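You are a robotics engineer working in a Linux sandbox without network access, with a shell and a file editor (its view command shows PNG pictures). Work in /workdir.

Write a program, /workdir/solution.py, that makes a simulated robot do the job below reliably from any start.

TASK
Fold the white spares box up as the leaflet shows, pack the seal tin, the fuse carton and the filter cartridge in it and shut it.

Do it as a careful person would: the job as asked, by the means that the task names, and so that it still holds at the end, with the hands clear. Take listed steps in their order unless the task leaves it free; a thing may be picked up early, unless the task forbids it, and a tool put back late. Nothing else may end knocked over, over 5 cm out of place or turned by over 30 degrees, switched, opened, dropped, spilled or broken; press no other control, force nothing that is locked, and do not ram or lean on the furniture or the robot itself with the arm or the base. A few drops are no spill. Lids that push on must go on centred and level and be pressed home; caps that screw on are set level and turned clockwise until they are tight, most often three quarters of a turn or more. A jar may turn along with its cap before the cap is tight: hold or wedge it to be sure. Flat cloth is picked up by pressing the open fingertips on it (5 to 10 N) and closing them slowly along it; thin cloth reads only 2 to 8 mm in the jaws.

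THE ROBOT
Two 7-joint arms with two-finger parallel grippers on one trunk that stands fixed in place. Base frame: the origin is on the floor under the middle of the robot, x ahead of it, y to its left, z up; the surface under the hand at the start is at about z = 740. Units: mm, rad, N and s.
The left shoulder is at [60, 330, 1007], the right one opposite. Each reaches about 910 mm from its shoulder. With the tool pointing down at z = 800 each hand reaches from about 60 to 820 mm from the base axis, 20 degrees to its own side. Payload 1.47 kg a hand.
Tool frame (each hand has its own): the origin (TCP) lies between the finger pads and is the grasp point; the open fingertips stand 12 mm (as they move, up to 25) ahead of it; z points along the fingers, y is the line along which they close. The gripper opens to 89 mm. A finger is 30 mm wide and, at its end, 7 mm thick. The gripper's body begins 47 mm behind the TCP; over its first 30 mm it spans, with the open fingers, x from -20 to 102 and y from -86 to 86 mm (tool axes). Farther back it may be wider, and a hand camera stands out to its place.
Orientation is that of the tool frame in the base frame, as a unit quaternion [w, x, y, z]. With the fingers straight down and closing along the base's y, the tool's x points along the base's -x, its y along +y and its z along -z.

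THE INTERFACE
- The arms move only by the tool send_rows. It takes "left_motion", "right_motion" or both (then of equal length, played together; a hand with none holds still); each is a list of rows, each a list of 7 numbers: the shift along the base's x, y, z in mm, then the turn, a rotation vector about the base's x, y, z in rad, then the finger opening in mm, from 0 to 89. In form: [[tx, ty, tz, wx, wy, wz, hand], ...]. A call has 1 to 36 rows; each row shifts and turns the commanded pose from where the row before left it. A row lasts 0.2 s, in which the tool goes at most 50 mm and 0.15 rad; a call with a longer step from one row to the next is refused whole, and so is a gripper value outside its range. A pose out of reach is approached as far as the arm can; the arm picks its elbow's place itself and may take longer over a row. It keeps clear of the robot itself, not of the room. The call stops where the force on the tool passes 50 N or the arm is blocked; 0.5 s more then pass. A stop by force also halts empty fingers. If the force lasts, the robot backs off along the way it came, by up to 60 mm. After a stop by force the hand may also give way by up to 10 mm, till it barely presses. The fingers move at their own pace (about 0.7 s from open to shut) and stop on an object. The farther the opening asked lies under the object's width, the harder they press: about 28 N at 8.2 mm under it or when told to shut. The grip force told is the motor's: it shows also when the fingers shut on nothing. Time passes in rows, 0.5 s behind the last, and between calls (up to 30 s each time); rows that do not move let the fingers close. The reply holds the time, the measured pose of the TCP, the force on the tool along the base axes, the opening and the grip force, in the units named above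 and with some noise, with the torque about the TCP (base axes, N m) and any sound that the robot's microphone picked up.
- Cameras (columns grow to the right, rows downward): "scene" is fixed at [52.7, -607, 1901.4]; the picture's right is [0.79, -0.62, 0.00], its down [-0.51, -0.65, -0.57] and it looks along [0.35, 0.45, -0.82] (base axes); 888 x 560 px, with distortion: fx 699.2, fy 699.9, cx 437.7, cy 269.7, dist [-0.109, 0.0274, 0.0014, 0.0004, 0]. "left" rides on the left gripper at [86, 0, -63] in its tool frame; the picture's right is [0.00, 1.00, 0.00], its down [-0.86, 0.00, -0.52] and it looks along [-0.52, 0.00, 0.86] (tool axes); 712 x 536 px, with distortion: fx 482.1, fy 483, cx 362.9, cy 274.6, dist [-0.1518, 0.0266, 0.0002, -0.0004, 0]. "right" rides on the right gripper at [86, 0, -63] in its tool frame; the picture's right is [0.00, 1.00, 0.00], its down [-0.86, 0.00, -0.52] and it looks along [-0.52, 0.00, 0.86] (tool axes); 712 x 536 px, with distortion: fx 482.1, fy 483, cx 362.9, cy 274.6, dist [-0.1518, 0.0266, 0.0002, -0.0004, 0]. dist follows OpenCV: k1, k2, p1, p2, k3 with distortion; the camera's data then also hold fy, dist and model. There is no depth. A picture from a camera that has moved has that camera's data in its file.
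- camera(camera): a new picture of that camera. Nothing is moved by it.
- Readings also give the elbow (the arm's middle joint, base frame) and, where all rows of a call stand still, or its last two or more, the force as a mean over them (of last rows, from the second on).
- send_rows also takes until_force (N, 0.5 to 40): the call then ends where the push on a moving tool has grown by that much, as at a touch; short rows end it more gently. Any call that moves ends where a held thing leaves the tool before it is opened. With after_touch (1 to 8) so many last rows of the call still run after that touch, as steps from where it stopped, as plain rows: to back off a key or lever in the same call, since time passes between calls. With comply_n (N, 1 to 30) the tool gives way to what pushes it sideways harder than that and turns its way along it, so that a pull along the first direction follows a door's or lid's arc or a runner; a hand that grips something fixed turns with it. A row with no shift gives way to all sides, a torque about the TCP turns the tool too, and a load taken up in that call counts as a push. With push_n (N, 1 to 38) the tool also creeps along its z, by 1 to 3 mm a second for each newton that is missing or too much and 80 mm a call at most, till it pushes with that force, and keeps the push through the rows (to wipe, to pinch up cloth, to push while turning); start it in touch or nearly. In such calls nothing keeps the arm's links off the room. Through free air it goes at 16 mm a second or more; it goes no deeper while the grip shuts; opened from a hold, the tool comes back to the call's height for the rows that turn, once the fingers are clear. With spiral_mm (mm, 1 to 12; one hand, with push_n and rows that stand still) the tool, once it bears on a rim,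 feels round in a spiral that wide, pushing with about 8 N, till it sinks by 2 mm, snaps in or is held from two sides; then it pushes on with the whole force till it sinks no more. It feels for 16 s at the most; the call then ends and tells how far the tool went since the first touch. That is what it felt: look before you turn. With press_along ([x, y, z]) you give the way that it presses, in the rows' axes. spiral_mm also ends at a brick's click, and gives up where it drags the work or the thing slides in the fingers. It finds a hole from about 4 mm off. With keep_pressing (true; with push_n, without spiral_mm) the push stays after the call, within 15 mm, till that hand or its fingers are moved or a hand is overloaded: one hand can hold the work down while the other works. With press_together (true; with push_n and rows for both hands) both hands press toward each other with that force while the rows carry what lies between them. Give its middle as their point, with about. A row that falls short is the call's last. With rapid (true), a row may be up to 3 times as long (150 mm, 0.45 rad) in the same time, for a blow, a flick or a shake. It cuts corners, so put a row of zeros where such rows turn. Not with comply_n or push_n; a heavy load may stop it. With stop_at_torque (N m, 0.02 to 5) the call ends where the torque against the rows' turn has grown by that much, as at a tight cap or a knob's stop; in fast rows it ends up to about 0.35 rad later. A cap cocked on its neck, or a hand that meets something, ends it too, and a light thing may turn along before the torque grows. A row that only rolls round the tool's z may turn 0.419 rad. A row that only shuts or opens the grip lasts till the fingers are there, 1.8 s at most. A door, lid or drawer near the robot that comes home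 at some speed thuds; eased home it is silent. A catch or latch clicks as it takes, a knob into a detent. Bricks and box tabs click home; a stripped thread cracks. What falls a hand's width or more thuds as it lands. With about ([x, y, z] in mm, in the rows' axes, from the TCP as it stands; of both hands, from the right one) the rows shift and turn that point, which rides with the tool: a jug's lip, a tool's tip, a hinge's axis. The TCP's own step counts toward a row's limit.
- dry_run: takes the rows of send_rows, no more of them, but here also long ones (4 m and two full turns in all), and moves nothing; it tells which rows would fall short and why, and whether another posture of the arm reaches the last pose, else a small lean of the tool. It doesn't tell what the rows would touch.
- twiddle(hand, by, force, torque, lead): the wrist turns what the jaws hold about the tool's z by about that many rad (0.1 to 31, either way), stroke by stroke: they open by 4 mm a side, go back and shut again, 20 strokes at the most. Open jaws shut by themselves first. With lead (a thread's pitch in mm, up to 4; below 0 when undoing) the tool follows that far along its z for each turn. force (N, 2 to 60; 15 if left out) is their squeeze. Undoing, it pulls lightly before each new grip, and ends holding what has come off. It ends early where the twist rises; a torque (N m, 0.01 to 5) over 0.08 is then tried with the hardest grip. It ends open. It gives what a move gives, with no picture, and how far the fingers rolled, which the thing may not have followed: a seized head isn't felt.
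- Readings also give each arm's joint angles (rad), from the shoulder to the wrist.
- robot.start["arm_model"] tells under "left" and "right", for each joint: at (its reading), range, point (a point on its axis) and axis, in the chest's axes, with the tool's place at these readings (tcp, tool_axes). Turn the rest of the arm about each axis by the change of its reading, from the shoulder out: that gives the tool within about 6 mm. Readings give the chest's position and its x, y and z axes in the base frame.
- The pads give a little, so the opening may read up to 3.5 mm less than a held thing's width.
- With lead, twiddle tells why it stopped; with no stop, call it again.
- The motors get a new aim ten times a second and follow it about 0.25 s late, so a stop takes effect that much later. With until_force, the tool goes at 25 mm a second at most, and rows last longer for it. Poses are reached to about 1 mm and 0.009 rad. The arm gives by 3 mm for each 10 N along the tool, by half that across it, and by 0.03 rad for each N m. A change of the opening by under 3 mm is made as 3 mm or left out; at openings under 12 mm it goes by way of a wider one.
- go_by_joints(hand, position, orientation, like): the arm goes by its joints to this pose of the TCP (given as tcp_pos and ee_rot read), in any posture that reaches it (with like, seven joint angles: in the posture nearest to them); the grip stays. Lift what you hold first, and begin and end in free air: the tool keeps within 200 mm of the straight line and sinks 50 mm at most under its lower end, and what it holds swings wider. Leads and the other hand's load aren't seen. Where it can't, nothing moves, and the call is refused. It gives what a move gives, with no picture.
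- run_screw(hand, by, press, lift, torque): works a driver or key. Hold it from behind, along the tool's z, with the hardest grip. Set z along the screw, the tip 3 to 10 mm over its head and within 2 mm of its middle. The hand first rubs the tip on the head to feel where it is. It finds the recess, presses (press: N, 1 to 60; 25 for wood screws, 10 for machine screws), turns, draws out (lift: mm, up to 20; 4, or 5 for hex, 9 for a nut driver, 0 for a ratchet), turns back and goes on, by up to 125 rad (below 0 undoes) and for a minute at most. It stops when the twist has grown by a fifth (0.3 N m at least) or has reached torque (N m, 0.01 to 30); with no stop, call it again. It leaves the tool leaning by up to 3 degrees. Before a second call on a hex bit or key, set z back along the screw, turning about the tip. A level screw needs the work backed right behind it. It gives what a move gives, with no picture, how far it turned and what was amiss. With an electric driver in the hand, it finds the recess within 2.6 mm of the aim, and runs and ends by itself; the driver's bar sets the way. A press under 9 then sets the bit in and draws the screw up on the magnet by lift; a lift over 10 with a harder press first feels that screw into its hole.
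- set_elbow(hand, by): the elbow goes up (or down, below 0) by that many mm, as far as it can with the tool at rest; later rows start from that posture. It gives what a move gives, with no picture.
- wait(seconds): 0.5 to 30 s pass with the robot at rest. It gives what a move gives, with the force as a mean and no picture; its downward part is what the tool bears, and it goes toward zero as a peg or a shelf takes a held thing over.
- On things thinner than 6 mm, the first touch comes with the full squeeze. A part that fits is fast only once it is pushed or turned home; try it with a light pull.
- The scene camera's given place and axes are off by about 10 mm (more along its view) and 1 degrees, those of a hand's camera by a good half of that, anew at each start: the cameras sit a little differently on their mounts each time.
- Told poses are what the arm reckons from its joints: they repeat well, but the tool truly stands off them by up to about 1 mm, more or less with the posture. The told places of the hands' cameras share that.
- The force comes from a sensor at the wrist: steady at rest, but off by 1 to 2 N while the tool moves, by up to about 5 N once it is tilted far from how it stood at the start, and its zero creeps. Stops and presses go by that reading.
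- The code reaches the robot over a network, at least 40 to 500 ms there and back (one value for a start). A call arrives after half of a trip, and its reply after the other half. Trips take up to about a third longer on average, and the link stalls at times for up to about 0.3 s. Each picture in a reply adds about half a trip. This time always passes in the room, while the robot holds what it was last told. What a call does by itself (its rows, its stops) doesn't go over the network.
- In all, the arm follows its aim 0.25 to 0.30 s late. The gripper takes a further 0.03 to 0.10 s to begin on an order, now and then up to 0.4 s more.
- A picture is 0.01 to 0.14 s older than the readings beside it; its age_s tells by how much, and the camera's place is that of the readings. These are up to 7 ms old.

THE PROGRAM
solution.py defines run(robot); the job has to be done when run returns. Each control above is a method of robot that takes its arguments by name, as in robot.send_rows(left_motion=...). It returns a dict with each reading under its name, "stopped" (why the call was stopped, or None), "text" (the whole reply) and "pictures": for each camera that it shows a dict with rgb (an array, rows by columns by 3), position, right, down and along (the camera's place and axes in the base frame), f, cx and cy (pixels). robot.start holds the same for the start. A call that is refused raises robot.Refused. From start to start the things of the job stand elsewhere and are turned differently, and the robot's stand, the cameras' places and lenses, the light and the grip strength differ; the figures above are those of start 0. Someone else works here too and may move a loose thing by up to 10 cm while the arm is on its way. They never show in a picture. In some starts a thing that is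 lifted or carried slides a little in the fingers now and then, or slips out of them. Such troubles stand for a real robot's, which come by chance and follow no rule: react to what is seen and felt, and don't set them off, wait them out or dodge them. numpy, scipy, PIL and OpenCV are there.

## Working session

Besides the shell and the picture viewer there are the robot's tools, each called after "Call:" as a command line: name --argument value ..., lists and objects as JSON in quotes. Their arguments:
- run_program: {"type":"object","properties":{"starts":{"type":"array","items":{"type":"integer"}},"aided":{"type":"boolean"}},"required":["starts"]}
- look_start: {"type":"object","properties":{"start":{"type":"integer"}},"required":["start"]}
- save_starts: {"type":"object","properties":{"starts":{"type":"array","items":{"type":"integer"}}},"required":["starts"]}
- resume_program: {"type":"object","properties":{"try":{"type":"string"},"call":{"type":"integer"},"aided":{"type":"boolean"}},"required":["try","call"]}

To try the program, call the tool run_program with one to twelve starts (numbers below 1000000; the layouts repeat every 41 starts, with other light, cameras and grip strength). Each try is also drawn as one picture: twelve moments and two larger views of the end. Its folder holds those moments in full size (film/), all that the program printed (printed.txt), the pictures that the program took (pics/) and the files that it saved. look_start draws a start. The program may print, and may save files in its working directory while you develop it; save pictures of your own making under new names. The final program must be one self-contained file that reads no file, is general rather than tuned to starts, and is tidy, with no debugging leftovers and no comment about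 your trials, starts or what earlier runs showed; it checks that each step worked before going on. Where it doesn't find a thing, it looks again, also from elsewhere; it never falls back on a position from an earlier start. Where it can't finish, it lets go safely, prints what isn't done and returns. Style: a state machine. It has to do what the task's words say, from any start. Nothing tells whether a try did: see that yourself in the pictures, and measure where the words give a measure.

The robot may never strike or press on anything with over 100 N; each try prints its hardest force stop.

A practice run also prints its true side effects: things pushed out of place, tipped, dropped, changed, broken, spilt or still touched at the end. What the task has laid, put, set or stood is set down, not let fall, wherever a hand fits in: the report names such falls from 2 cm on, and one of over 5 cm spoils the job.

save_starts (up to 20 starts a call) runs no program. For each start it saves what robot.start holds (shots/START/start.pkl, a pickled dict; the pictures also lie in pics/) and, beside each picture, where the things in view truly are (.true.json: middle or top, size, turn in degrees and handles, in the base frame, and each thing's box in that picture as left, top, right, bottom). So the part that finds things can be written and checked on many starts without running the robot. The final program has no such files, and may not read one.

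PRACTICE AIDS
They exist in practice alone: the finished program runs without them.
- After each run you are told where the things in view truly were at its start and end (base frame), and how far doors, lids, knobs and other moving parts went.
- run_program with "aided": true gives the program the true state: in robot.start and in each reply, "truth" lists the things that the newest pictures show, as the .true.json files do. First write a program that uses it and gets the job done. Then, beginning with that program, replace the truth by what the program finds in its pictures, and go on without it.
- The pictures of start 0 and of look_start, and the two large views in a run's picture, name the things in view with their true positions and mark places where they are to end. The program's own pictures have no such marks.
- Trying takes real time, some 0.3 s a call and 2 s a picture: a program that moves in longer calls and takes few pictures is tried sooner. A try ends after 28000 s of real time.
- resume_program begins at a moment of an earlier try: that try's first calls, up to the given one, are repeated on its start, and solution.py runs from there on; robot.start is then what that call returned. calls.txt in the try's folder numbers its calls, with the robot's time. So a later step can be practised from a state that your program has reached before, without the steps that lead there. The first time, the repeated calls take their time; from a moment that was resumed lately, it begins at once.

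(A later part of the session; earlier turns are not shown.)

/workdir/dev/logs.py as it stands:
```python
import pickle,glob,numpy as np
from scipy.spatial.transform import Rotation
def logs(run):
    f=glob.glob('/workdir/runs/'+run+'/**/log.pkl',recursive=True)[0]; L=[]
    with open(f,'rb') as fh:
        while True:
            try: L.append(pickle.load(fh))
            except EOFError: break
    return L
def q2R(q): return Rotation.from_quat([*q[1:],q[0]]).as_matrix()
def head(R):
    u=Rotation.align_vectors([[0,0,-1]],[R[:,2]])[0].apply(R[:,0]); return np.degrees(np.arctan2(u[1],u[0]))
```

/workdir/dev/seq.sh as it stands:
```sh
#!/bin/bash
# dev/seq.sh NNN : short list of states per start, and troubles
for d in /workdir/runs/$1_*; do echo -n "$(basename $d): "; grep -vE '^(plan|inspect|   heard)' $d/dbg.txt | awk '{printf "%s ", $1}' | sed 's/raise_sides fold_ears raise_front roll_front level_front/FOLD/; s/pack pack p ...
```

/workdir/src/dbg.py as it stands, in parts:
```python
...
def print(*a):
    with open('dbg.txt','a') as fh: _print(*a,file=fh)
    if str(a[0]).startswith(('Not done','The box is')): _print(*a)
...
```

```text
truly, at the start (base frame, mm): white spares box middle [591.0, 226.0, 741.0], turned -76.0 degrees; seal tin middle [506.0, -44.0, 750.0], turned 62.0 degrees; white spares box inside top [593.0, 227.0, 743.0], turned -76.0 degrees; fuse carton middle [408.0, 61.0, 750.0], turned 15.0 degrees; filter cartridge middle [584.0, 41.0, 750.0], turned 94.0 degrees; white spares box left front ear middle [475.0, 307.0, 741.0], turned to -0.0 degrees (shut 90.0, open 0.0); white spares box inner wall middle [446.0, 189.0, 741.0], turned to -0.0 degrees (shut 90.0, open 0.0); white spares box wall top middle [474.0, 196.0, 741.0], turned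 to -0.0 degrees (shut 90.0, open 0.0); white spares box front wall middle [502.0, 203.0, 741.0], turned to -0.0 degrees (shut 90.0, open 0.0); white spares box left side middle [565.0, 330.0, 741.0], turned to -0.0 degrees (shut 90.0, open 0.0); worn seal middle [472.0, 488.0, 745.0], turned 90.0 degrees; knurled piston nut middle [542.0, 613.0, 872.0], turned -90.0 degrees; follower plate middle [542.0, 612.0, 858.0], turned 90.0 degrees; new seal middle [542.0, 612.0, 847.0], turned 90.0 degrees; worn seal middle [562.0, 488.0, 745.0], turned 90.0 degrees; guide ring middle [542.0, 612.0, 834.0], turned 90.0 degrees
truly, at the end (base frame, mm): white spares box middle [456.0, 21.0, 741.0], turned 1.0 degrees; knurled piston nut middle [542.0, 613.0, 872.0], turned -90.0 degrees; grease tub middle [282.0, -420.0, 764.0], turned -90.0 degrees; follower plate middle [542.0, 612.0, 858.0], turned 90.0 degrees; new seal middle [542.0, 612.0, 847.0], turned 90.0 degrees; guide ring middle [542.0, 612.0, 834.0], turned 90.0 degrees; oil bottle middle [282.0, -568.0, 785.0], turned -90.0 degrees; care caddy middle [462.0, -545.0, 750.0], turned -90.0 degrees; worn seal middle [472.0, 488.0, 745.0], turned 90.0 degrees; new seal middle [542.0, 612.0, 820.0], turned 90.0 degrees; worn seal middle [562.0, 488.0, 745.0], turned 90.0 degrees; purple nozzle brush middle [282.0, -675.0, 793.0], turned -90.0 degrees
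truly, parts that move: white spares box left front ear turns from 90 (shut) to 0 (open) degrees: -0 at the start, -25.4 to 153.6 on the way, 89.6 at the end; white spares box inner wall turns from 90 (shut) to 0 (open) degrees: -0 at the start, -0 to 110.3 on the way, 88.9 at the end; white spares box wall top turns from 90 (shut) to 0 (open) degrees: -0 at the start, -0 to 97.5 on the way, 90.3 at the end; white spares box front wall turns from 90 (shut) to 0 (open) degrees: -0 at the start, -0.1 to 90.5 on the way, 89.4 at the end; white spares box left side turns from 90 (shut) to 0 (open) degrees: -0 at the start, -0 to 146.4 on the way, 89.7 at the end; white spares box right front ear turns from 90 (shut) to 0 (open) degrees: -0 at the start, -21.7 to 154.6 on the way, 89.6 at the end; white spares box right side turns from 90 (shut) to 0 (open) degrees: -0 at the start, -0.1 to 144.9 on the way, 90 at the end; white spares box back wall turns from 90 (shut) to 0 (open) degrees: -0 at the start, -0.6 to 90.5 on the way, 87.6 at the end
The box is folded, packed and shut.

start 1017: the program ran to its end; ended at 739 s after 337 calls; force stops 0; side effects: none; picture: runs/119_start1017/film.png
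truly, at the start (base frame, mm): white spares box middle [599.0, 63.0, 741.0], turned -61.0 degrees; seal tin middle [473.0, -119.0, 750.0], turned 90.0 degrees; white spares box inside top [600.0, 64.0, 743.0], turned -61.0 degrees; fuse carton middle [582.0, -218.0, 750.0], turned 171.0 degrees; filter cartridge middle [723.0, -160.0, 750.0], turned -105.0 degrees; white spares box left front ear middle [466.0, 111.0, 741.0], turned to -0.0 degrees (shut 90.0, open 0.0); white spares box left side middle [547.0, 156.0, 741.0], turned to -0.0 degrees (shut 90.0, open 0.0); white spares box front wall middle [518.0, 18.0, 741.0], turned to -0.0 degrees (shut 90.0, open 0.0); white spares box wall top middle [493.0, 4.0, 741.0], turned to -0.0 degrees (shut 90.0, open 0.0); white spares box inner wall middle [468.0, -10.0, 741.0], turned to -0.0 degrees (shut 90.0, open 0.0); white spares box left back ear middle [627.0, 201.0, 741.0], turned to 0.0 degrees (shut 90.0, open 0.0); white spares box right front ear middle [570.0, -76.0, 741.0], turned to -0.0 degrees (shut 90.0, open 0.0); white spares box back wall middle [680.0, 108.0, 741.0], turned to -0.0 degrees (shut 90.0, open 0.0); worn seal middle [572.0, 338.0, 745.0], turned 90.0 degrees; white spares box right side middle [651.0, -31.0, 741.0], turned to -0.0 degrees (shut 90.0, open 0.0); white spares box left lid wing middle [712.0, 235.0, 741.0], turned to 0.0 degrees (shut 90.0, open 0.0)
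truly, at the end (base frame, mm): white spares box middle [560.0, -17.0, 741.0], turned -1.0 degrees; knurled piston nut middle [642.0, 463.0, 872.0], turned -90.0 degrees; follower plate middle [642.0, 463.0, 858.0], turned 90.0 degrees; grease tub middle [382.0, -570.0, 764.0], turned -90.0 degrees; new seal middle [642.0, 463.0, 847.0], turned 90.0 degrees; guide ring middle [642.0, 463.0, 834.0], turned 90.0 degrees; new seal middle [642.0, 463.0, 820.0], turned 90.0 degrees; worn seal middle [572.0, 338.0, 745.0], turned 90.0 degrees
truly, parts that move: white spares box left front ear turns from 90 (shut) to 0 (open) degrees: -0 at the start, -24.9 to 155.1 on the way, 89.6 at the end; white spares box left side turns from 90 (shut) to 0 (open) degrees: -0 at the start, -0.1 to 146.1 on the way, 89.8 at the end; white spares box front wall turns from 90 (shut) to 0 (open) degrees: -0 at the start, -0.1 to 90.5 on the way, 89.4 at the end; white spares box wall top turns from 90 (shut) to 0 (open) degrees: -0 at the start, -0 to 97.2 on the way, 91.9 at the end; white spares box inner wall turns from 90 (shut) to 0 (open) degrees: -0 at the start, -0.2 to 108.9 on the way, 87.3 at the end; white spares box left back ear turns from 90 (shut) to 0 (open) degrees: 0 at the start, -24.9 to 163.6 on the way, 89.5 at the end; white spares box right front ear turns from 90 (shut) to 0 (open) degrees: -0 at the start, -20.6 to 155.2 on the way, 89.6 at the end; white spares box back wall turns from 90 (shut) to 0 (open) degrees: -0 at the start, -0.6 to 90.5 on the way, 87.6 at the end
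The box is folded, packed and shut.

start 1018: the program ran to its end; ended at 762 s after 355 calls; force stops 0; side effects: none; picture: runs/119_start1018/film.png
truly, at the start (base frame, mm): white spares box middle [493.0, 119.0, 741.0], turned -101.0 degrees; seal tin middle [393.0, -54.0, 750.0], turned 87.0 degrees; white spares box inside top [494.0, 119.0, 743.0], turned -101.0 degrees; fuse carton middle [644.0, -187.0, 750.0], turned -106.0 degrees; filter cartridge middle [479.0, -125.0, 750.0], turned 164.0 degrees; white spares box front wall middle [402.0, 137.0, 741.0], turned to -0.0 degrees (shut 90.0, open 0.0); white spares box wall top middle [374.0, 142.0, 741.0], turned to -0.0 degrees (shut 90.0, open 0.0); white spares box left front ear middle [422.0, 242.0, 741.0], turned to -0.0 degrees (shut 90.0, open 0.0); white spares box inner wall middle [346.0, 147.0, 741.0], turned to -0.0 degrees (shut 90.0, open 0.0); white spares box left side middle [513.0, 224.0, 741.0], turned to -0.0 degrees (shut 90.0, open 0.0); white spares box right front ear middle [382.0, 32.0, 741.0], turned to -0.0 degrees (shut 90.0, open 0.0); white spares box right side middle [473.0, 14.0, 741.0], turned to -0.0 degrees (shut 90.0, open 0.0); white spares box back wall middle [583.0, 102.0, 741.0], turned to -0.0 degrees (shut 90.0, open 0.0); white spares box left back ear middle [603.0, 207.0, 741.0], turned to 0.0 degrees (shut 90.0, open 0.0); worn seal middle [472.0, 338.0, 745.0], turned 90.0 degrees; white spares box right back ear middle [563.0, -3.0, 741.0], turned to 0.0 degrees (shut 90.0, open 0.0)
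truly, at the end (base frame, mm): white spares box middle [464.0, -21.0, 741.0], turned 0.0 degrees; worn seal middle [472.0, 338.0, 745.0], turned 90.0 degrees; grease tub middle [282.0, -570.0, 764.0], turned -90.0 degrees; worn seal middle [562.0, 338.0, 745.0], turned 90.0 degrees; care caddy middle [462.0, -695.0, 750.0], turned -90.0 degrees; scrap tray middle [542.0, 603.0, 754.0], turned -90.0 degrees
truly, parts that move: white spares box front wall turns from 90 (shut) to 0 (open) degrees: -0 at the start, -0.1 to 90.6 on the way, 89.4 at the end; white spares box wall top turns from 90 (shut) to 0 (open) degrees: -0 at the start, -0 to 97.4 on the way, 90.7 at the end; white spares box left front ear turns from 90 (shut) to 0 (open) degrees: -0 at the start, -26.2 to 155.6 on the way, 89.6 at the end; white spares box inner wall turns from 90 (shut) to 0 (open) degrees: -0 at the start, -0 to 109.7 on the way, 88.5 at the end; white spares box left side turns from 90 (shut) to 0 (open) degrees: -0 at the start, -0 to 146.6 on the way, 89.4 at the end; white spares box right front ear turns from 90 (shut) to 0 (open) degrees: -0 at the start, -25.2 to 154.6 on the way, 89.6 at the end; white spares box right side turns from 90 (shut) to 0 (open) degrees: -0 at the start, -0 to 146.2 on the way, 89.8 at the end; white spares box back wall turns from 90 (shut) to 0 (open) degrees: -0 at the start, -0.5 to 90.5 on the way, 87.6 at the end
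The box is folded, packed and shut.

start 1019: the program ran to its end; ended at 674 s after 332 calls; force stops 0; side effects: none; picture: runs/119_start1019/film.png
truly, at the start (base frame, mm): white spares box middle [518.0, 65.0, 741.0], turned -92.0 degrees; seal tin middle [544.0, -114.0, 750.0], turned -92.0 degrees; white spares box inside top [520.0, 65.0, 743.0], turned -92.0 degrees; fuse carton middle [494.0, -203.0, 750.0], turned 61.0 degrees; filter cartridge middle [675.0, -142.0, 750.0], turned -26.0 degrees; white spares box left front ear middle [429.0, 175.0, 741.0], turned to -0.0 degrees (shut 90.0, open 0.0); white spares box front wall middle [426.0, 68.0, 741.0], turned to -0.0 degrees (shut 90.0, open 0.0); white spares box wall top middle [397.0, 69.0, 741.0], turned to -0.0 degrees (shut 90.0, open 0.0); white spares box left side middle [521.0, 172.0, 741.0], turned to -0.0 degrees (shut 90.0, open 0.0); white spares box inner wall middle [368.0, 69.0, 741.0], turned to -0.0 degrees (shut 90.0, open 0.0); white spares box left back ear middle [613.0, 169.0, 741.0], turned to 0.0 degrees (shut 90.0, open 0.0); white spares box right front ear middle [422.0, -39.0, 741.0], turned to -0.0 degrees (shut 90.0, open 0.0); white spares box back wall middle [610.0, 62.0, 741.0], turned to -0.0 degrees (shut 90.0, open 0.0); white spares box right side middle [515.0, -42.0, 741.0], turned to -0.0 degrees (shut 90.0, open 0.0); worn seal middle [472.0, 338.0, 745.0], turned 90.0 degrees; worn seal middle [562.0, 338.0, 745.0], turned 90.0 degrees
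truly, at the end (base frame, mm): white spares box middle [467.0, -19.0, 741.0], turned -1.0 degrees; knurled piston nut middle [542.0, 463.0, 872.0], turned -90.0 degrees; follower plate middle [542.0, 463.0, 858.0], turned 90.0 degrees; new seal middle [542.0, 463.0, 847.0], turned 90.0 degrees; guide ring middle [542.0, 463.0, 834.0], turned 90.0 degrees; new seal middle [542.0, 463.0, 820.0], turned 90.0 degrees; worn seal middle [472.0, 338.0, 745.0], turned 90.0 degrees; grease tub middle [282.0, -570.0, 764.0], turned -90.0 degrees; worn seal middle [562.0, 338.0, 745.0], turned 90.0 degrees; scrap tray middle [542.0, 603.0, 754.0], turned -90.0 degrees; care caddy middle [462.0, -695.0, 750.0], turned -90.0 degrees
truly, parts that move: white spares box left front ear turns from 90 (shut) to 0 (open) degrees: -0 at the start, -25 to 155.9 on the way, 89.6 at the end; white spares box front wall turns from 90 (shut) to 0 (open) degrees: -0 at the start, -0.1 to 90.6 on the way, 89.4 at the end; white spares box wall top turns from 90 (shut) to 0 (open) degrees: -0 at the start, -0 to 90.5 on the way, 86.8 at the end; white spares box left side turns from 90 (shut) to 0 (open) degrees: -0 at the start, -0.1 to 146.2 on the way, 89.3 at the end; white spares box inner wall turns from 90 (shut) to 0 (open) degrees: -0 at the start, -0 to 125.4 on the way, 92.5 at the end; white spares box left back ear turns from 90 (shut) to 0 (open) degrees: 0 at the start, -25 to 163.9 on the way, 89.5 at the end; white spares box right front ear turns from 90 (shut) to 0 (open) degrees: -0 at the start, -25.4 to 154.2 on the way, 89.6 at the end; white spares box back wall turns from 90 (shut) to 0 (open) degrees: -0 at the start, -0.5 to 90.5 on the way, 87.5 at the end
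The box is folded, packed and shut.

start 1020: the program ran to its end; ended at 635 s after 356 calls; force stops 0; side effects: none; picture: runs/119_start1020/film.png
truly, at the start (base frame, mm): white spares box middle [451.0, 91.0, 741.0], turned -67.0 degrees; seal tin middle [356.0, -175.0, 750.0], turned 25.0 degrees; white spares box inside top [452.0, 92.0, 743.0], turned -67.0 degrees; fuse carton middle [522.0, -148.0, 750.0], turned 164.0 degrees; filter cartridge middle [450.0, -167.0, 750.0], turned -5.0 degrees; box leaflet middle [694.0, -232.0, 873.0], turned -93.0 degrees; white spares box left side middle [409.0, 190.0, 741.0], turned to -0.0 degrees (shut 90.0, open 0.0); white spares box left back ear middle [493.0, 226.0, 741.0], turned to 0.0 degrees (shut 90.0, open 0.0); white spares box back wall middle [536.0, 128.0, 741.0], turned to -0.0 degrees (shut 90.0, open 0.0); white spares box left front ear middle [324.0, 153.0, 741.0], turned to -0.0 degrees (shut 90.0, open 0.0); white spares box front wall middle [366.0, 55.0, 741.0], turned to -0.0 degrees (shut 90.0, open 0.0); white spares box right front ear middle [408.0, -43.0, 741.0], turned to -0.0 degrees (shut 90.0, open 0.0); white spares box wall top middle [340.0, 44.0, 741.0], turned to -0.0 degrees (shut 90.0, open 0.0); white spares box left lid wing middle [580.0, 252.0, 741.0], turned to 0.0 degrees (shut 90.0, open 0.0); white spares box inner wall middle [313.0, 32.0, 741.0], turned to -0.0 degrees (shut 90.0, open 0.0); white spares box right side middle [493.0, -7.0, 741.0], turned to -0.0 degrees (shut 90.0, open 0.0)
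truly, at the end (base frame, mm): white spares box middle [449.0, 44.0, 741.0], turned 0.0 degrees; knurled piston nut middle [492.0, 513.0, 872.0], turned -90.0 degrees; follower plate middle [492.0, 513.0, 858.0], turned 90.0 degrees; new seal middle [492.0, 513.0, 847.0], turned 90.0 degrees; guide ring middle [492.0, 513.0, 834.0], turned 90.0 degrees; new seal middle [492.0, 513.0, 820.0], turned 90.0 degrees; worn seal middle [422.0, 388.0, 745.0], turned 90.0 degrees; grease tub middle [232.0, -520.0, 764.0], turned -90.0 degrees; worn seal middle [512.0, 388.0, 745.0], turned 90.0 degrees; care caddy middle [412.0, -645.0, 750.0], turned -90.0 degrees; oil bottle middle [232.0, -668.0, 785.0], turned -90.0 degrees; scrap tray middle [492.0, 653.0, 754.0], turned -90.0 degrees
truly, parts that move: white spares box left side turns from 90 (shut) to 0 (open) degrees: -0 at the start, -0.1 to 146.1 on the way, 89.4 at the end; white spares box left back ear turns from 90 (shut) to 0 (open) degrees: 0 at the start, -24.6 to 164.2 on the way, 89.4 at the end; white spares box back wall turns from 90 (shut) to 0 (open) degrees: -0 at the start, -0.4 to 90.5 on the way, 87.6 at the end; white spares box left front ear turns from 90 (shut) to 0 (open) degrees: -0 at the start, -24.7 to 154.3 on the way, 89.6 at the end; white spares box front wall turns from 90 (shut) to 0 (open) degrees: -0 at the start, -0.1 to 90.5 on the way, 89.4 at the end; white spares box right front ear turns from 90 (shut) to 0 (open) degrees: -0 at the start, -22.7 to 154.4 on the way, 89.6 at the end; white spares box wall top turns from 90 (shut) to 0 (open) degrees: -0 at the start, -0 to 96.8 on the way, 91.7 at the end; white spares box left lid wing turns from 90 (shut) to 0 (open) degrees: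 0 at the start, 0 to 172 on the way, 97.3 at the end
The box is folded, packed and shut.

start 1021: the program ran to its end; ended at 588 s after 322 calls; force stops 0; side effects: none; picture: runs/119_start1021/film.png
truly, at the start (base frame, mm): white spares box middle [482.0, 72.0, 741.0], turned -77.0 degrees; seal tin middle [388.0, -221.0, 750.0], turned -146.0 degrees; white spares box inside top [484.0, 72.0, 743.0], turned -77.0 degrees; fuse carton middle [589.0, -196.0, 750.0], turned -80.0 degrees; filter cartridge middle [491.0, -156.0, 750.0], turned 42.0 degrees; white spares box left side middle [458.0, 177.0, 741.0], turned to -0.0 degrees (shut 90.0, open 0.0); white spares box left front ear middle [368.0, 156.0, 741.0], turned to -0.0 degrees (shut 90.0, open 0.0); white spares box front wall middle [392.0, 52.0, 741.0], turned to -0.0 degrees (shut 90.0, open 0.0); white spares box left back ear middle [548.0, 197.0, 741.0], turned to 0.0 degrees (shut 90.0, open 0.0); white spares box wall top middle [364.0, 45.0, 741.0], turned to -0.0 degrees (shut 90.0, open 0.0); white spares box back wall middle [572.0, 93.0, 741.0], turned to -0.0 degrees (shut 90.0, open 0.0); white spares box inner wall middle [336.0, 39.0, 741.0], turned to -0.0 degrees (shut 90.0, open 0.0); worn seal middle [472.0, 338.0, 745.0], turned 90.0 degrees; white spares box right side middle [506.0, -32.0, 741.0], turned to -0.0 degrees (shut 90.0, open 0.0); white spares box left lid wing middle [638.0, 206.0, 741.0], turned to 0.0 degrees (shut 90.0, open 0.0); worn seal middle [562.0, 338.0, 745.0], turned 90.0 degrees
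truly, at the end (base frame, mm): white spares box middle [466.0, -17.0, 741.0], turned 0.0 degrees; knurled piston nut middle [542.0, 463.0, 872.0], turned -90.0 degrees; follower plate middle [542.0, 463.0, 858.0], turned 90.0 degrees; new seal middle [542.0, 463.0, 847.0], turned 90.0 degrees; guide ring middle [542.0, 463.0, 834.0], turned 90.0 degrees; new seal middle [542.0, 463.0, 820.0], turned 90.0 degrees; worn seal middle [472.0, 338.0, 745.0], turned 90.0 degrees; grease tub middle [282.0, -570.0, 764.0], turned -90.0 degrees; worn seal middle [562.0, 338.0, 745.0], turned 90.0 degrees; scrap tray middle [542.0, 603.0, 754.0], turned -90.0 degrees; care caddy middle [462.0, -695.0, 750.0], turned -90.0 degrees
truly, parts that move: white spares box left side turns from 90 (shut) to 0 (open) degrees: -0 at the start, -0 to 145 on the way, 90.1 at the end; white spares box left front ear turns from 90 (shut) to 0 (open) degrees: -0 at the start, -21.9 to 153.8 on the way, 89.6 at the end; white spares box front wall turns from 90 (shut) to 0 (open) degrees: -0 at the start, -0.1 to 90.6 on the way, 89.4 at the end; white spares box left back ear turns from 90 (shut) to 0 (open) degrees: 0 at the start, -21.8 to 162 on the way, 89.5 at the end; white spares box wall top turns from 90 (shut) to 0 (open) degrees: -0 at the start, -0 to 97.6 on the way, 89.8 at the end; white spares box back wall turns from 90 (shut) to 0 (open) degrees: -0 at the start, -0.5 to 90.5 on the way, 87.5 at the end; white spares box inner wall turns from 90 (shut) to 0 (open) degrees: -0 at the start, -0 to 109.8 on the way, 89.5 at the end; white spares box right side turns from 90 (shut) to 0 (open) degrees: -0 at the start, -0 to 146.3 on the way, 90.3 at the end
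The box is folded, packed and shut.

start 1022: the program ran to its end; ended at 586 s after 326 calls; force stops 0; side effects: none; picture: runs/119_start1022/film.png
truly, at the start (base frame, mm): white spares box middle [503.0, 92.0, 741.0], turned -86.0 degrees; seal tin middle [449.0, -98.0, 750.0], turned 37.0 degrees; white spares box inside top [504.0, 92.0, 743.0], turned -86.0 degrees; fuse carton middle [419.0, -195.0, 750.0], turned 158.0 degrees; filter cartridge middle [540.0, -125.0, 750.0], turned -101.0 degrees; white spares box front wall middle [410.0, 85.0, 741.0], turned to -0.0 degrees (shut 90.0, open 0.0); white spares box wall top middle [382.0, 83.0, 741.0], turned to -0.0 degrees (shut 90.0, open 0.0); white spares box left front ear middle [403.0, 192.0, 741.0], turned to -0.0 degrees (shut 90.0, open 0.0); white spares box left side middle [495.0, 198.0, 741.0], turned to -0.0 degrees (shut 90.0, open 0.0); white spares box inner wall middle [353.0, 81.0, 741.0], turned to -0.0 degrees (shut 90.0, open 0.0); white spares box right front ear middle [418.0, -22.0, 741.0], turned to -0.0 degrees (shut 90.0, open 0.0); white spares box right side middle [510.0, -15.0, 741.0], turned to -0.0 degrees (shut 90.0, open 0.0); white spares box back wall middle [595.0, 98.0, 741.0], turned to -0.0 degrees (shut 90.0, open 0.0); white spares box left back ear middle [586.0, 205.0, 741.0], turned to 0.0 degrees (shut 90.0, open 0.0); white spares box right back ear middle [602.0, -9.0, 741.0], turned to 0.0 degrees (shut 90.0, open 0.0); box leaflet middle [811.0, -233.0, 873.0], turned -90.0 degrees
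truly, at the end (base frame, mm): white spares box middle [466.0, 21.0, 741.0], turned 1.0 degrees; knurled piston nut middle [542.0, 513.0, 872.0], turned -90.0 degrees; follower plate middle [542.0, 513.0, 858.0], turned 90.0 degrees; new seal middle [542.0, 513.0, 847.0], turned 90.0 degrees; guide ring middle [542.0, 513.0, 834.0], turned 90.0 degrees; new seal middle [542.0, 513.0, 820.0], turned 90.0 degrees; grease tub middle [282.0, -520.0, 764.0], turned -90.0 degrees; worn seal middle [472.0, 388.0, 745.0], turned 90.0 degrees; worn seal middle [562.0, 388.0, 745.0], turned 90.0 degrees; care caddy middle [462.0, -645.0, 750.0], turned -90.0 degrees; oil bottle middle [282.0, -668.0, 785.0], turned -90.0 degrees
truly, parts that move: white spares box front wall turns from 90 (shut) to 0 (open) degrees: -0 at the start, -0.1 to 90.5 on the way, 89.4 at the end; white spares box wall top turns from 90 (shut) to 0 (open) degrees: -0 at the start, -0 to 96.7 on the way, 91.9 at the end; white spares box left front ear turns from 90 (shut) to 0 (open) degrees: -0 at the start, -28.6 to 153.3 on the way, 89.6 at the end; white spares box left side turns from 90 (shut) to 0 (open) degrees: -0 at the start, -0 to 147.7 on the way, 90.2 at the end; white spares box inner wall turns from 90 (shut) to 0 (open) degrees: -0 at the start, -0 to 108.6 on the way, 87.3 at the end; white spares box right front ear turns from 90 (shut) to 0 (open) degrees: -0 at the start, -18.7 to 154.5 on the way, 89.6 at the end; white spares box right side turns from 90 (shut) to 0 (open) degrees: -0 at the start, -0 to 143.7 on the way, 89.5 at the end; white spares box back wall turns from 90 (shut) to 0 (open) degrees: -0 at the start, -0.3 to 90.5 on the way, 87.6 at the end
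The box is folded, packed and shut.

start 1023: the program ran to its end; ended at 601 s after 309 calls; force stops 0; side effects: none; picture: runs/119_start1023/film.png
truly, at the start (base frame, mm): white spares box middle [454.0, 121.0, 741.0], turned -106.0 degrees; seal tin middle [296.0, -256.0, 750.0], turned 123.0 degrees; white spares box inside top [455.0, 121.0, 743.0], turned -106.0 degrees; fuse carton middle [450.0, -203.0, 750.0], turned -103.0 degrees; filter cartridge middle [336.0, -165.0, 750.0], turned 156.0 degrees; white spares box front wall middle [365.0, 147.0, 741.0], turned to -0.0 degrees (shut 90.0, open 0.0); white spares box back wall middle [542.0, 96.0, 741.0], turned to -0.0 degrees (shut 90.0, open 0.0); white spares box right side middle [424.0, 19.0, 741.0], turned to -0.0 degrees (shut 90.0, open 0.0); white spares box left side middle [484.0, 224.0, 741.0], turned to -0.0 degrees (shut 90.0, open 0.0); white spares box wall top middle [337.0, 155.0, 741.0], turned to -0.0 degrees (shut 90.0, open 0.0); white spares box right front ear middle [335.0, 45.0, 741.0], turned to -0.0 degrees (shut 90.0, open 0.0); white spares box right back ear middle [512.0, -7.0, 741.0], turned to 0.0 degrees (shut 90.0, open 0.0); white spares box left front ear middle [395.0, 250.0, 741.0], turned to -0.0 degrees (shut 90.0, open 0.0); white spares box inner wall middle [310.0, 163.0, 741.0], turned to -0.0 degrees (shut 90.0, open 0.0); white spares box left back ear middle [572.0, 198.0, 741.0], turned to 0.0 degrees (shut 90.0, open 0.0); white spares box lid middle [626.0, 71.0, 741.0], turned to -0.0 degrees (shut 90.0, open 0.0)
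truly, at the end (base frame, mm): white spares box middle [449.0, -19.0, 741.0], turned 0.0 degrees; grease tub middle [182.0, -570.0, 764.0], turned -90.0 degrees; care caddy middle [362.0, -695.0, 750.0], turned -90.0 degrees; box leaflet middle [686.0, -285.0, 873.0], turned -90.0 degrees
truly, parts that move: white spares box front wall turns from 90 (shut) to 0 (open) degrees: -0 at the start, -0.1 to 90.5 on the way, 89.4 at the end; white spares box back wall turns from 90 (shut) to 0 (open) degrees: -0 at the start, -0.2 to 90.5 on the way, 87.6 at the end; white spares box right side turns from 90 (shut) to 0 (open) degrees: -0 at the start, -0 to 145.4 on the way, 89.6 at the end; white spares box left side turns from 90 (shut) to 0 (open) degrees: -0 at the start, -0 to 146.6 on the way, 89.4 at the end; white spares box wall top turns from 90 (shut) to 0 (open) degrees: -0 at the start, -0 to 96 on the way, 91.5 at the end; white spares box right front ear turns from 90 (shut) to 0 (open) degrees: -0 at the start, -22.9 to 153.7 on the way, 89.6 at the end; white spares box right back ear turns from 90 (shut) to 0 (open) degrees: 0 at the start, -22.9 to 163.2 on the way, 89.4 at the end; white spares box left front ear turns from 90 (shut) to 0 (open) degrees: -0 at the start, -26.4 to 152 on the way, 89.6 at the end
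The box is folded, packed and shut.

start 1024: the program ran to its end; ended at 616 s after 324 calls; force stops 0; side effects: none; picture: runs/119_start1024/film.png
truly, at the start (base frame, mm): white spares box middle [482.0, 88.0, 741.0], turned -100.0 degrees; seal tin middle [598.0, -220.0, 750.0], turned 42.0 degrees; white spares box inside top [484.0, 87.0, 743.0], turned -100.0 degrees; fuse carton middle [628.0, -130.0, 750.0], turned -175.0 degrees; filter cartridge middle [419.0, -223.0, 750.0], turned 100.0 degrees; white spares box front wall middle [391.0, 103.0, 741.0], turned to -0.0 degrees (shut 90.0, open 0.0); white spares box wall top middle [363.0, 108.0, 741.0], turned to -0.0 degrees (shut 90.0, open 0.0); white spares box right side middle [465.0, -18.0, 741.0], turned to -0.0 degrees (shut 90.0, open 0.0); white spares box left side middle [500.0, 193.0, 741.0], turned to -0.0 degrees (shut 90.0, open 0.0); white spares box inner wall middle [335.0, 112.0, 741.0], turned to -0.0 degrees (shut 90.0, open 0.0); white spares box back wall middle [573.0, 72.0, 741.0], turned to -0.0 degrees (shut 90.0, open 0.0); white spares box right front ear middle [373.0, -3.0, 741.0], turned to -0.0 degrees (shut 90.0, open 0.0); white spares box left front ear middle [409.0, 208.0, 741.0], turned to -0.0 degrees (shut 90.0, open 0.0); white spares box right back ear middle [555.0, -33.0, 741.0], turned to 0.0 degrees (shut 90.0, open 0.0); white spares box left back ear middle [591.0, 178.0, 741.0], turned to 0.0 degrees (shut 90.0, open 0.0); white spares box lid middle [659.0, 58.0, 741.0], turned to -0.0 degrees (shut 90.0, open 0.0)
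truly, at the end (base frame, mm): white spares box middle [508.0, -17.0, 741.0], turned 0.0 degrees; knurled piston nut middle [592.0, 463.0, 872.0], turned -90.0 degrees; follower plate middle [592.0, 463.0, 858.0], turned 90.0 degrees; new seal middle [592.0, 463.0, 847.0], turned 90.0 degrees; grease tub middle [332.0, -570.0, 764.0], turned -90.0 degrees; worn seal middle [522.0, 338.0, 745.0], turned 90.0 degrees; worn seal middle [612.0, 338.0, 745.0], turned 90.0 degrees
truly, parts that move: white spares box front wall turns from 90 (shut) to 0 (open) degrees: -0 at the start, -0.1 to 90.5 on the way, 89.4 at the end; white spares box wall top turns from 90 (shut) to 0 (open) degrees: -0 at the start, -0 to 97.9 on the way, 89.4 at the end; white spares box right side turns from 90 (shut) to 0 (open) degrees: -0 at the start, -0 to 146 on the way, 90.2 at the end; white spares box left side turns from 90 (shut) to 0 (open) degrees: -0 at the start, -0 to 145.6 on the way, 89.3 at the end; white spares box inner wall turns from 90 (shut) to 0 (open) degrees: -0 at the start, -0 to 110.1 on the way, 89.8 at the end; white spares box back wall turns from 90 (shut) to 0 (open) degrees: -0 at the start, -0.5 to 90.5 on the way, 87.5 at the end; white spares box right front ear turns from 90 (shut) to 0 (open) degrees: -0 at the start, -24.7 to 153.9 on the way, 89.6 at the end; white spares box left front ear turns from 90 (shut) to 0 (open) degrees: -0 at the start, -23.4 to 154.5 on the way, 89.6 at the end
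The box is folded, packed and shut.
```

```bash
cd /workdir && cat runs/119_start32/dbg.txt | cut -c1-200; echo; cat runs/119_start1016/dbg.txt | cut -c1-200 | head -40; dev/seq.sh 119 | cut -c1-220
```

```text
survey #13 t32 err -1,-0,0.4 @591,226,14
plan #13 t32  
make_room #23 t55  
inspect_tray #28 t62 err 0,1,0.3 
plan #28 t62  
make_room #38 t84  
inspect_tray #43 t89 err 0,1,0.3 
plan #43 t89  
drag #57 t116  @472,209,1
inspect_tray #62 t123 err 0,-0,0.2 
plan #62 t123  
drag #75 t147  @449,209,0
inspect_tray #80 t152 err 0,-0,-0.6 
plan #80 t152  
drag #93 t173  @443,210,0
inspect_tray #98 t179 err 1,-0,-0.2 
plan #98 t179  
raise_sides #130 t243  LBE=-11 LFE=-11 LS=78 RBE=-8 RFE=-8 RS=76 @445,211,0
inspect_tray #137 t253 err 1,-0,0.1 
plan #137 t253  
fold_ears #170 t326  LBE=84 LFE=81 LS=79 RBE=85 RFE=81 RS=77
inspect_tray #177 t337 err 1,0,0.1 
plan #177 t337  
raise_front #202 t388  FW=41 IW=10 LS=77 RS=76 WT=34 @447,211,0
inspect_tray #208 t397 err 1,-0,-0.0 @445,211,0
plan #208 t397  
roll_front #215 t411  FW=38 LBE=82 LFE=88 LS=92 RBE=83 RFE=88 RS=92
Trouble in roll_front: the right hand cannot reach there
inspect_tray #226 t434 err 1,-0,-0.0 LBE=81 LFE=81 LS=79 RBE=82 RFE=81 RS=77
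plan #226 t434  
roll_front #233 t448  LBE=79 LFE=88 LS=92 RBE=80 RFE=88 RS=92 @445,212,0
Trouble in roll_front: the right hand cannot reach there
inspect_tray #244 t471 err 1,-1,-0.1 LBE=77 LFE=81 LS=79 RBE=78 RFE=81 RS=77
plan #244 t471  
roll_front #251 t486  LBE=75 LFE=88 LS=92 RBE=77 RFE=88 RS=92
Trouble in roll_front: the right hand cannot reach there
inspect_tray #262 t509 err 1,-1,-0.0 LBE=74 LFE=81 LS=79 RBE=76 RFE=81 RS=77
plan #262 t509  
roll_front #269 t524  FW=37 LBE=72 LFE=88 LS=92 RBE=75 RFE=88 RS=92 TILT1
Trouble in roll_front: the right hand cannot reach there
inspect_tray #280 t546 err 1,-0,-0.0 LBE=70 LFE=81 LS=79 RBE=73 RFE=81 RS=77 @445,211,0
plan #280 t546  
Giving up at roll_front.
Not done: folding the box, packing the spares, shutting the lid.

survey #13 t31 err -2,-1,0.6 @591,226,14
plan #13 t31  
make_room #23 t55  
inspect_tray #28 t63 err -1,-0,0.6 
plan #28 t63  
make_room #39 t87  
inspect_tray #44 t92 err -1,-0,0.6 
plan #44 t92  
drag #58 t120  @475,207,1
inspect_tray #63 t128 err -1,-0,0.1 
plan #63 t128  
drag #77 t154  @451,208,-1
inspect_tray #82 t160 err -1,-0,0.7 
plan #82 t160  
raise_sides #113 t226  LBE=-10 LFE=-10 LS=78 RBE=-8 RFE=-8 RS=77 @452,209,0
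inspect_tray #120 t236 err -0,-0,0.0 @452,208,0
plan #120 t236  
fold_ears #152 t312  LBE=85 LFE=81 LS=79 RBE=85 RFE=81 RS=78 @453,208,0
inspect_tray #159 t323 err 0,-0,0.2 @452,208,0
plan #159 t323  
raise_front #183 t374  FW=41 IW=10 LBE=84 LS=77 RS=76 WT=33 @454,208,0
inspect_tray #189 t383 err -0,-0,0.1 @452,208,0
plan #189 t383  
   heard #204 click, click ['press_tabs', 'press']
roll_front #208 t427  FW=90 IW=87 LBE=85 LFE=90 LS=92 RFE=90 RS=92 WT=92 @451,208,1
level_front #213 t438  LS=91 RS=91 @451,209,0
inspect_tray #220 t447 err 0,0,-0.2 @451,208,1
pack #234 t472  
pack #248 t497  @452,209,1
pack #260 t524  
pack #260 t524  
turn_tray #267 t543  FW=89 IW=88 LBE=84 WT=91 @454,21,90
inspect_lid #272 t549 err -0,1,-0.2 
crease #312 t636  IW=89 LLW=102 LF=50 RLW=101 @457,23,90
inspect_lid #319 t649 err -1,1,0.1 FW=90 @456,22,90
raise_lid #329 t673  BW=19 FW=89 LBE=85 LLW=97 @456,21,90
inspect_lid #334 t680 err -1,1,0.7 LS=90
close_lid #344 t712  BW=90 FW=90 LBE=90 lid=54 RBE=90 RLW=100 RS=90 WT=90 @457,21,90
tuck_lid #358 t739  BW=88 FW=89 LBE=89 lid=92 LF=87 @456,21,91
inspect_shut #365 t749 err 1,-0,-0.3 
119_start1014: survey make_room make_room drag drag STOP FOLD PACK SHUT The 
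   STOP #101 stopped in row 4 (right hand): the force on the tool passed its limit at 50 N (the reading ['raise_sides', 'hold', 'press']
119_start1015: survey drag FOLD PACK SHUT The 
119_start1016: survey make_room make_room drag drag FOLD PACK SHUT The 
119_start1017: survey drag drag FOLD PACK SHUT The 
119_start1018: survey drag drag raise_sides fold_ears Trouble raise_front roll_front level_front PACK SHUT The 
Trouble in inspect_tray: it found no way there; nothing moved
119_start1019: survey drag FOLD PACK SHUT The 
119_start1020: survey drag drag raise_sides pull fold_ears raise_front roll_front level_front PACK SHUT The 
119_start1021: survey drag FOLD PACK SHUT The 
119_start1022: survey drag FOLD PACK SHUT The 
119_start1023: survey FOLD PACK SHUT The 
119_start1024: survey drag FOLD PACK SHUT The 
119_start32: survey make_room make_room drag drag drag raise_sides fold_ears raise_front roll_front Trouble roll_front Trouble roll_front Trouble roll_front Trouble Giving Not 
Trouble in roll_front: the right hand cannot reach there
Trouble in roll_front: the right hand cannot reach there
Trouble in roll_front: the right hand cannot reach there
Trouble in roll_front: the right hand cannot reach there
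```

View /workdir/runs/119_start32/film.png

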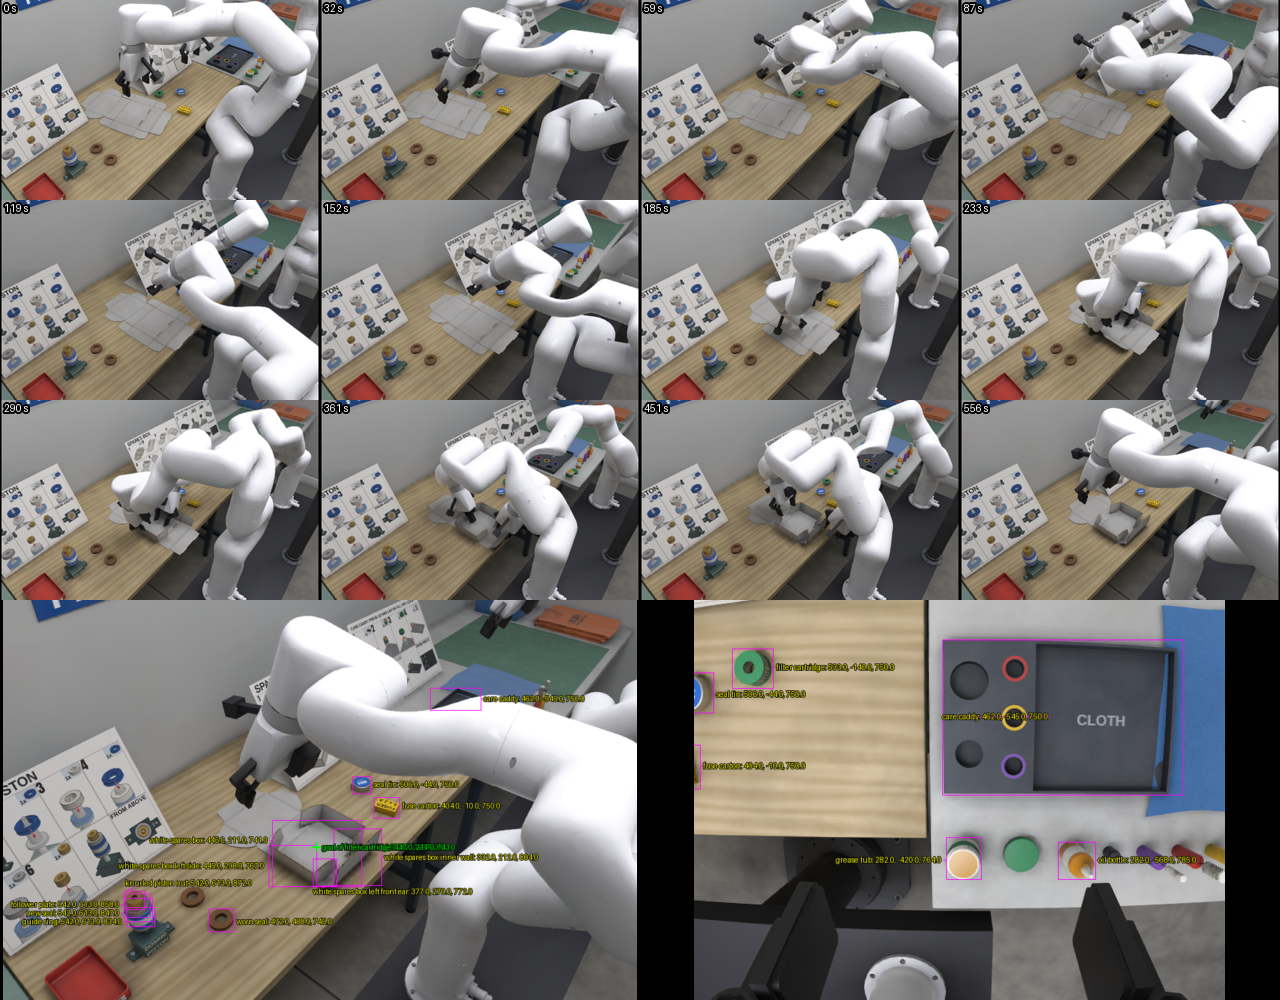

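```bash
cd /workdir && python - <<'E'
import pickle,numpy as np
def load(d):
    out=[]
    with open('runs/%s/log.pkl'%d,'rb') as fh:
        while True:
            try: out.append(pickle.load(fh))
            except EOFError: return out
for d,a,b in (('119_start32',208,217),('119_start1016',189,198)):
    print(d)
    for n,name,kw,r in load(d):
        if a<=n<=b and name!='camera':
            print(n,name,r['stack'][-2:],{k:v for k,v in r.items() if 'reach' in k})
            print('    L',np.round(r['left_tcp_pos']),np.round(r['left_joint angles'],2),np.round(r['left_elbow']),' R',np.round(r['right_tcp_pos']),np.round(r['right_joint angles'],2),np.round(r['right_elbow']))
E
cat dev/rooms.py; cat dev/armgap.py | head -60; cat dev/kin.py
```

```text
119_start32
209 send_rows ['reach_round', 'travel'] {}
    L [517. 210. 930.] [-0.18  0.27  0.46  1.81 -0.05  1.34  0.29] [ 185.  330. 1277.]  R [260. 186. 865.] [ 0.34  0.69  1.15  1.86 -1.    1.16  0.32] [ 236. -218. 1219.]
210 go_by_joints ['reach_round', 'settle'] {}
    L [517. 211. 932.] [-0.38  0.3   0.68  1.81 -0.11  1.35  0.34] [ 189.  345. 1275.]  R [260. 186. 865.] [ 0.34  0.69  1.15  1.86 -1.    1.16  0.32] [ 236. -218. 1219.]
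211 send_rows ['roll_front', 'reach_round'] {}
    L [518. 211. 832.] [-0.36  0.46  0.65  1.92 -0.22  1.12  0.41] [ 227.  359. 1251.]  R [260. 186. 865.] [ 0.34  0.69  1.15  1.86 -1.    1.16  0.32] [ 236. -218. 1219.]
213 send_rows ['roll_front', 'hold_sides'] {}
    L [518. 210. 812.] [-0.34  0.49  0.63  1.94 -0.24  1.07  0.42] [ 236.  360. 1245.]  R [260. 186. 865.] [ 0.34  0.69  1.15  1.86 -1.    1.16  0.32] [ 236. -218. 1219.]
214 send_rows ['roll_front', 'hold_sides'] {}
    L [521. 210. 800.] [-0.33  0.52  0.62  1.93 -0.26  1.04  0.42] [ 243.  361. 1240.]  R [260. 186. 865.] [ 0.34  0.69  1.15  1.86 -1.    1.16  0.32] [ 236. -218. 1219.]
215 send_rows ['roll_front', 'roll_inner_wall'] {'right hand out of reach, approached as far as the arm can': 'row 6 (row 6: the arm would meet the other arm; short by 4.0 mm and 0.035 rad)'}
    L [521. 210. 800.] [-0.33  0.52  0.62  1.94 -0.26  1.04  0.42] [ 243.  361. 1240.]  R [273. 186. 810.] [ 0.44  0.73  1.01  1.91 -1.21  1.09  0.49] [ 237. -197. 1206.]
216 send_rows ['let_go', 'shift'] {}
    L [523. 210. 803.] [-0.33  0.52  0.62  1.92 -0.26  1.06  0.42] [ 243.  360. 1240.]  R [273. 186. 810.] [ 0.44  0.73  1.01  1.91 -1.21  1.09  0.49] [ 237. -197. 1206.]
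217 send_rows ['let_go', 'shift'] {}
    L [520. 211. 824.] [-0.34  0.47  0.63  1.93 -0.22  1.09  0.41] [ 231.  358. 1249.]  R [273. 186. 810.] [ 0.44  0.73  1.01  1.91 -1.21  1.09  0.49] [ 237. -197. 1206.]
119_start1016
190 send_rows ['reach_round', 'travel'] {}
    L [522. 209. 932.] [-0.18  0.29  0.46  1.79 -0.06  1.35  0.3 ] [ 190.  330. 1275.]  R [266. 182. 863.] [ 0.32  0.68  1.14  1.88 -1.    1.13  0.32] [ 235. -222. 1222.]
191 go_by_joints ['reach_round', 'settle'] {}
    L [523. 208. 932.] [-0.36  0.32  0.67  1.78 -0.12  1.36  0.36] [ 195.  346. 1272.]  R [266. 182. 864.] [ 0.31  0.67  1.15  1.88 -1.    1.13  0.32] [ 235. -223. 1222.]
192 send_rows ['roll_front', 'reach_round'] {}
    L [523. 207. 832.] [-0.35  0.48  0.65  1.9  -0.22  1.12  0.4 ] [ 232.  358. 1249.]  R [266. 182. 864.] [ 0.31  0.67  1.15  1.88 -1.    1.13  0.32] [ 235. -223. 1222.]
194 send_rows ['roll_front', 'hold_sides'] {}
    L [523. 208. 811.] [-0.33  0.51  0.63  1.92 -0.25  1.08  0.42] [ 240.  360. 1242.]  R [266. 182. 864.] [ 0.31  0.67  1.15  1.88 -1.    1.13  0.32] [ 235. -223. 1222.]
195 send_rows ['roll_front', 'hold_sides'] {}
    L [526. 208. 800.] [-0.32  0.54  0.61  1.91 -0.26  1.06  0.42] [ 247.  360. 1237.]  R [266. 182. 864.] [ 0.31  0.67  1.15  1.88 -1.    1.13  0.32] [ 235. -223. 1222.]
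196 send_rows ['roll_front', 'roll_inner_wall'] {}
    L [526. 207. 800.] [-0.32  0.54  0.61  1.91 -0.26  1.06  0.42] [ 247.  360. 1237.]  R [284. 183. 811.] [ 0.46  0.7   0.96  1.92 -1.22  1.08  0.49] [ 231. -196. 1211.]
197 send_rows ['roll_front', 'roll_inner_wall'] {}
    L [526. 207. 800.] [-0.32  0.54  0.61  1.91 -0.26  1.05  0.42] [ 247.  360. 1237.]  R [392. 183. 812.] [ 0.41  0.77  0.88  1.78 -1.3   1.04  0.34] [ 254. -202. 1194.]
198 send_rows ['roll_front', 'roll_inner_wall'] {}
    L [526. 207. 800.] [-0.32  0.54  0.61  1.91 -0.26  1.05  0.42] [ 247.  360. 1237.]  R [397. 183. 786.] [ 0.27  0.99  1.    1.57 -0.97  1.09 -0.04] [ 299. -218. 1144.]
exec(open('/workdir/dev/rv.py').read())
import os
def room_of(run):
    R=pickle.load(open('/workdir/runs/%s/room.pkl'%run,'rb'))
    r=Room.__new__(Room); r.level=grid(vec(560,0,TABLE),720,4); r.edge=R[1]; r.awkward=[]
    r.open=np.unpackbits(R[0])[:361*361].reshape(361,361)>0
    sp={n:Place(*p) for n,p in R[2].items()}; r.measure(sp); return r,sp
if __name__=='__main__':
    ims=[]
    for run in ('073_start12','073_start1','073_start20'):
        r,sp=room_of(run); s=state(run,20); b=Place(*s['box'])
        f=r.place_to_fold(b,sp,12); g=r.place_to_shut(f); print(run,r.edge,numbers(b),numbers(f),numbers(g))
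        im=np.dstack([r.open*120+(r.to_tall<0)*100,r.open*120,r.open*120+(r.to_any<0)*100]).astype(np.uint8)
        for P,c in((f.world(FOLD_LOW),(0,255,0)),(g.world(SHUT_HIGH),(255,255,0))):
            C=r.cells(P); im[C[:,0],C[:,1]]=c
        ims.append(im[::-1,::-1][60:300])
    save(ims,3,1.4)
# dev/armgap.py RUN... : least arm-arm distance and nearest reach by state
import sys; sys.path.insert(0,'/workdir/dev')
from logs import *
def seg(a,b): return np.linspace(a,b,25)
for pat in sys.argv[1:]:
  for d in sorted(glob.glob('/workdir/runs/%s*'%pat)):
    run=d.split('/')[-1]; best={}; near={}; last={}
    for n,name,kw,r in logs(run):
        last.update(r); r=last
        if name=='camera' or 'left_elbow' not in r: continue
        P={}
        for h in('left','right'):
            z=q2R(r[h+'_ee_rot'])[:,2]; t=np.array(r[h+'_tcp_pos']); w=t-247*z
            P[h]=np.vstack([seg(r[h+'_elbow'],w),seg(w,t-150*z)])
            j=r[h+'_joint angles']
            if j[3]>near.get(h,(0,))[0]: near[h]=(j[3],n,r['stack'][0],np.round(r['box']) if r['box'] is not None else 0)
        g=np.linalg.norm(P['left'][:,None]-P['right'],axis=-1).min(); st=r['stack'][0]
        if g<best.get(st,(1e9,))[0]: best[st]=(g,n,r['box'],r['left_elbow'])
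    print(run,' '.join('%s:%.0f#%d@%.0f,%.0f(el %.0f)'%(st,g,n,*b[:2],e[1]) for st,(g,n,b,e) in best.items() if g<150),'|',' '.join('%s j4=%.2f#%d %s %s'%(h[0],*v) for h,v in near.items()))
import pickle,glob,numpy as np
from scipy.spatial.transform import Rotation
from scipy.optimize import least_squares
_S=pickle.load(open(sorted(glob.glob('/workdir/shots/*/start.pkl'))[0],'rb'))
def fk(h,q):
    M=_S['arm_model'][h]; R=np.eye(3); t=np.zeros(3); pts=[]
    for a,p,ax,qq in zip(M['at'],M['point'],M['axis'],q):
        p=np.array(p); pts.append(R@p+t)
        Q=Rotation.from_rotvec(np.array(ax)*(qq-a)).as_matrix()
        t=t+R@(p-Q@p); R=R@Q
    c=np.array([0,0,1007.])
    return R@np.array(M['tcp'])+t+c, R@np.array(M['tool_axes']).T, np.array(pts)+c
def ik(h,pose,q0,w=0.003,fix=None):
    q=np.array(q0,float)
    for i in range(60):
        p,R,_=fk(h,q); e=np.r_[(pose.p-p)/300,Rotation.from_matrix(pose.R@R.T).as_rotvec()]
        if np.linalg.norm(e)<1e-4: break
        J=np.zeros((6,7))
        for j in range(7):
            if j==fix: continue
            d=q.copy(); d[j]+=1e-5; p2,R2,_=fk(h,d); J[:,j]=np.r_[(p2-p)/300,Rotation.from_matrix(R2@R.T).as_rotvec()]/1e-5
        s=J.T@np.linalg.solve(J@J.T+w**2*np.eye(6),e); q+=s*min(1,0.3/abs(s).max())
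    return q,np.linalg.norm(e)
```

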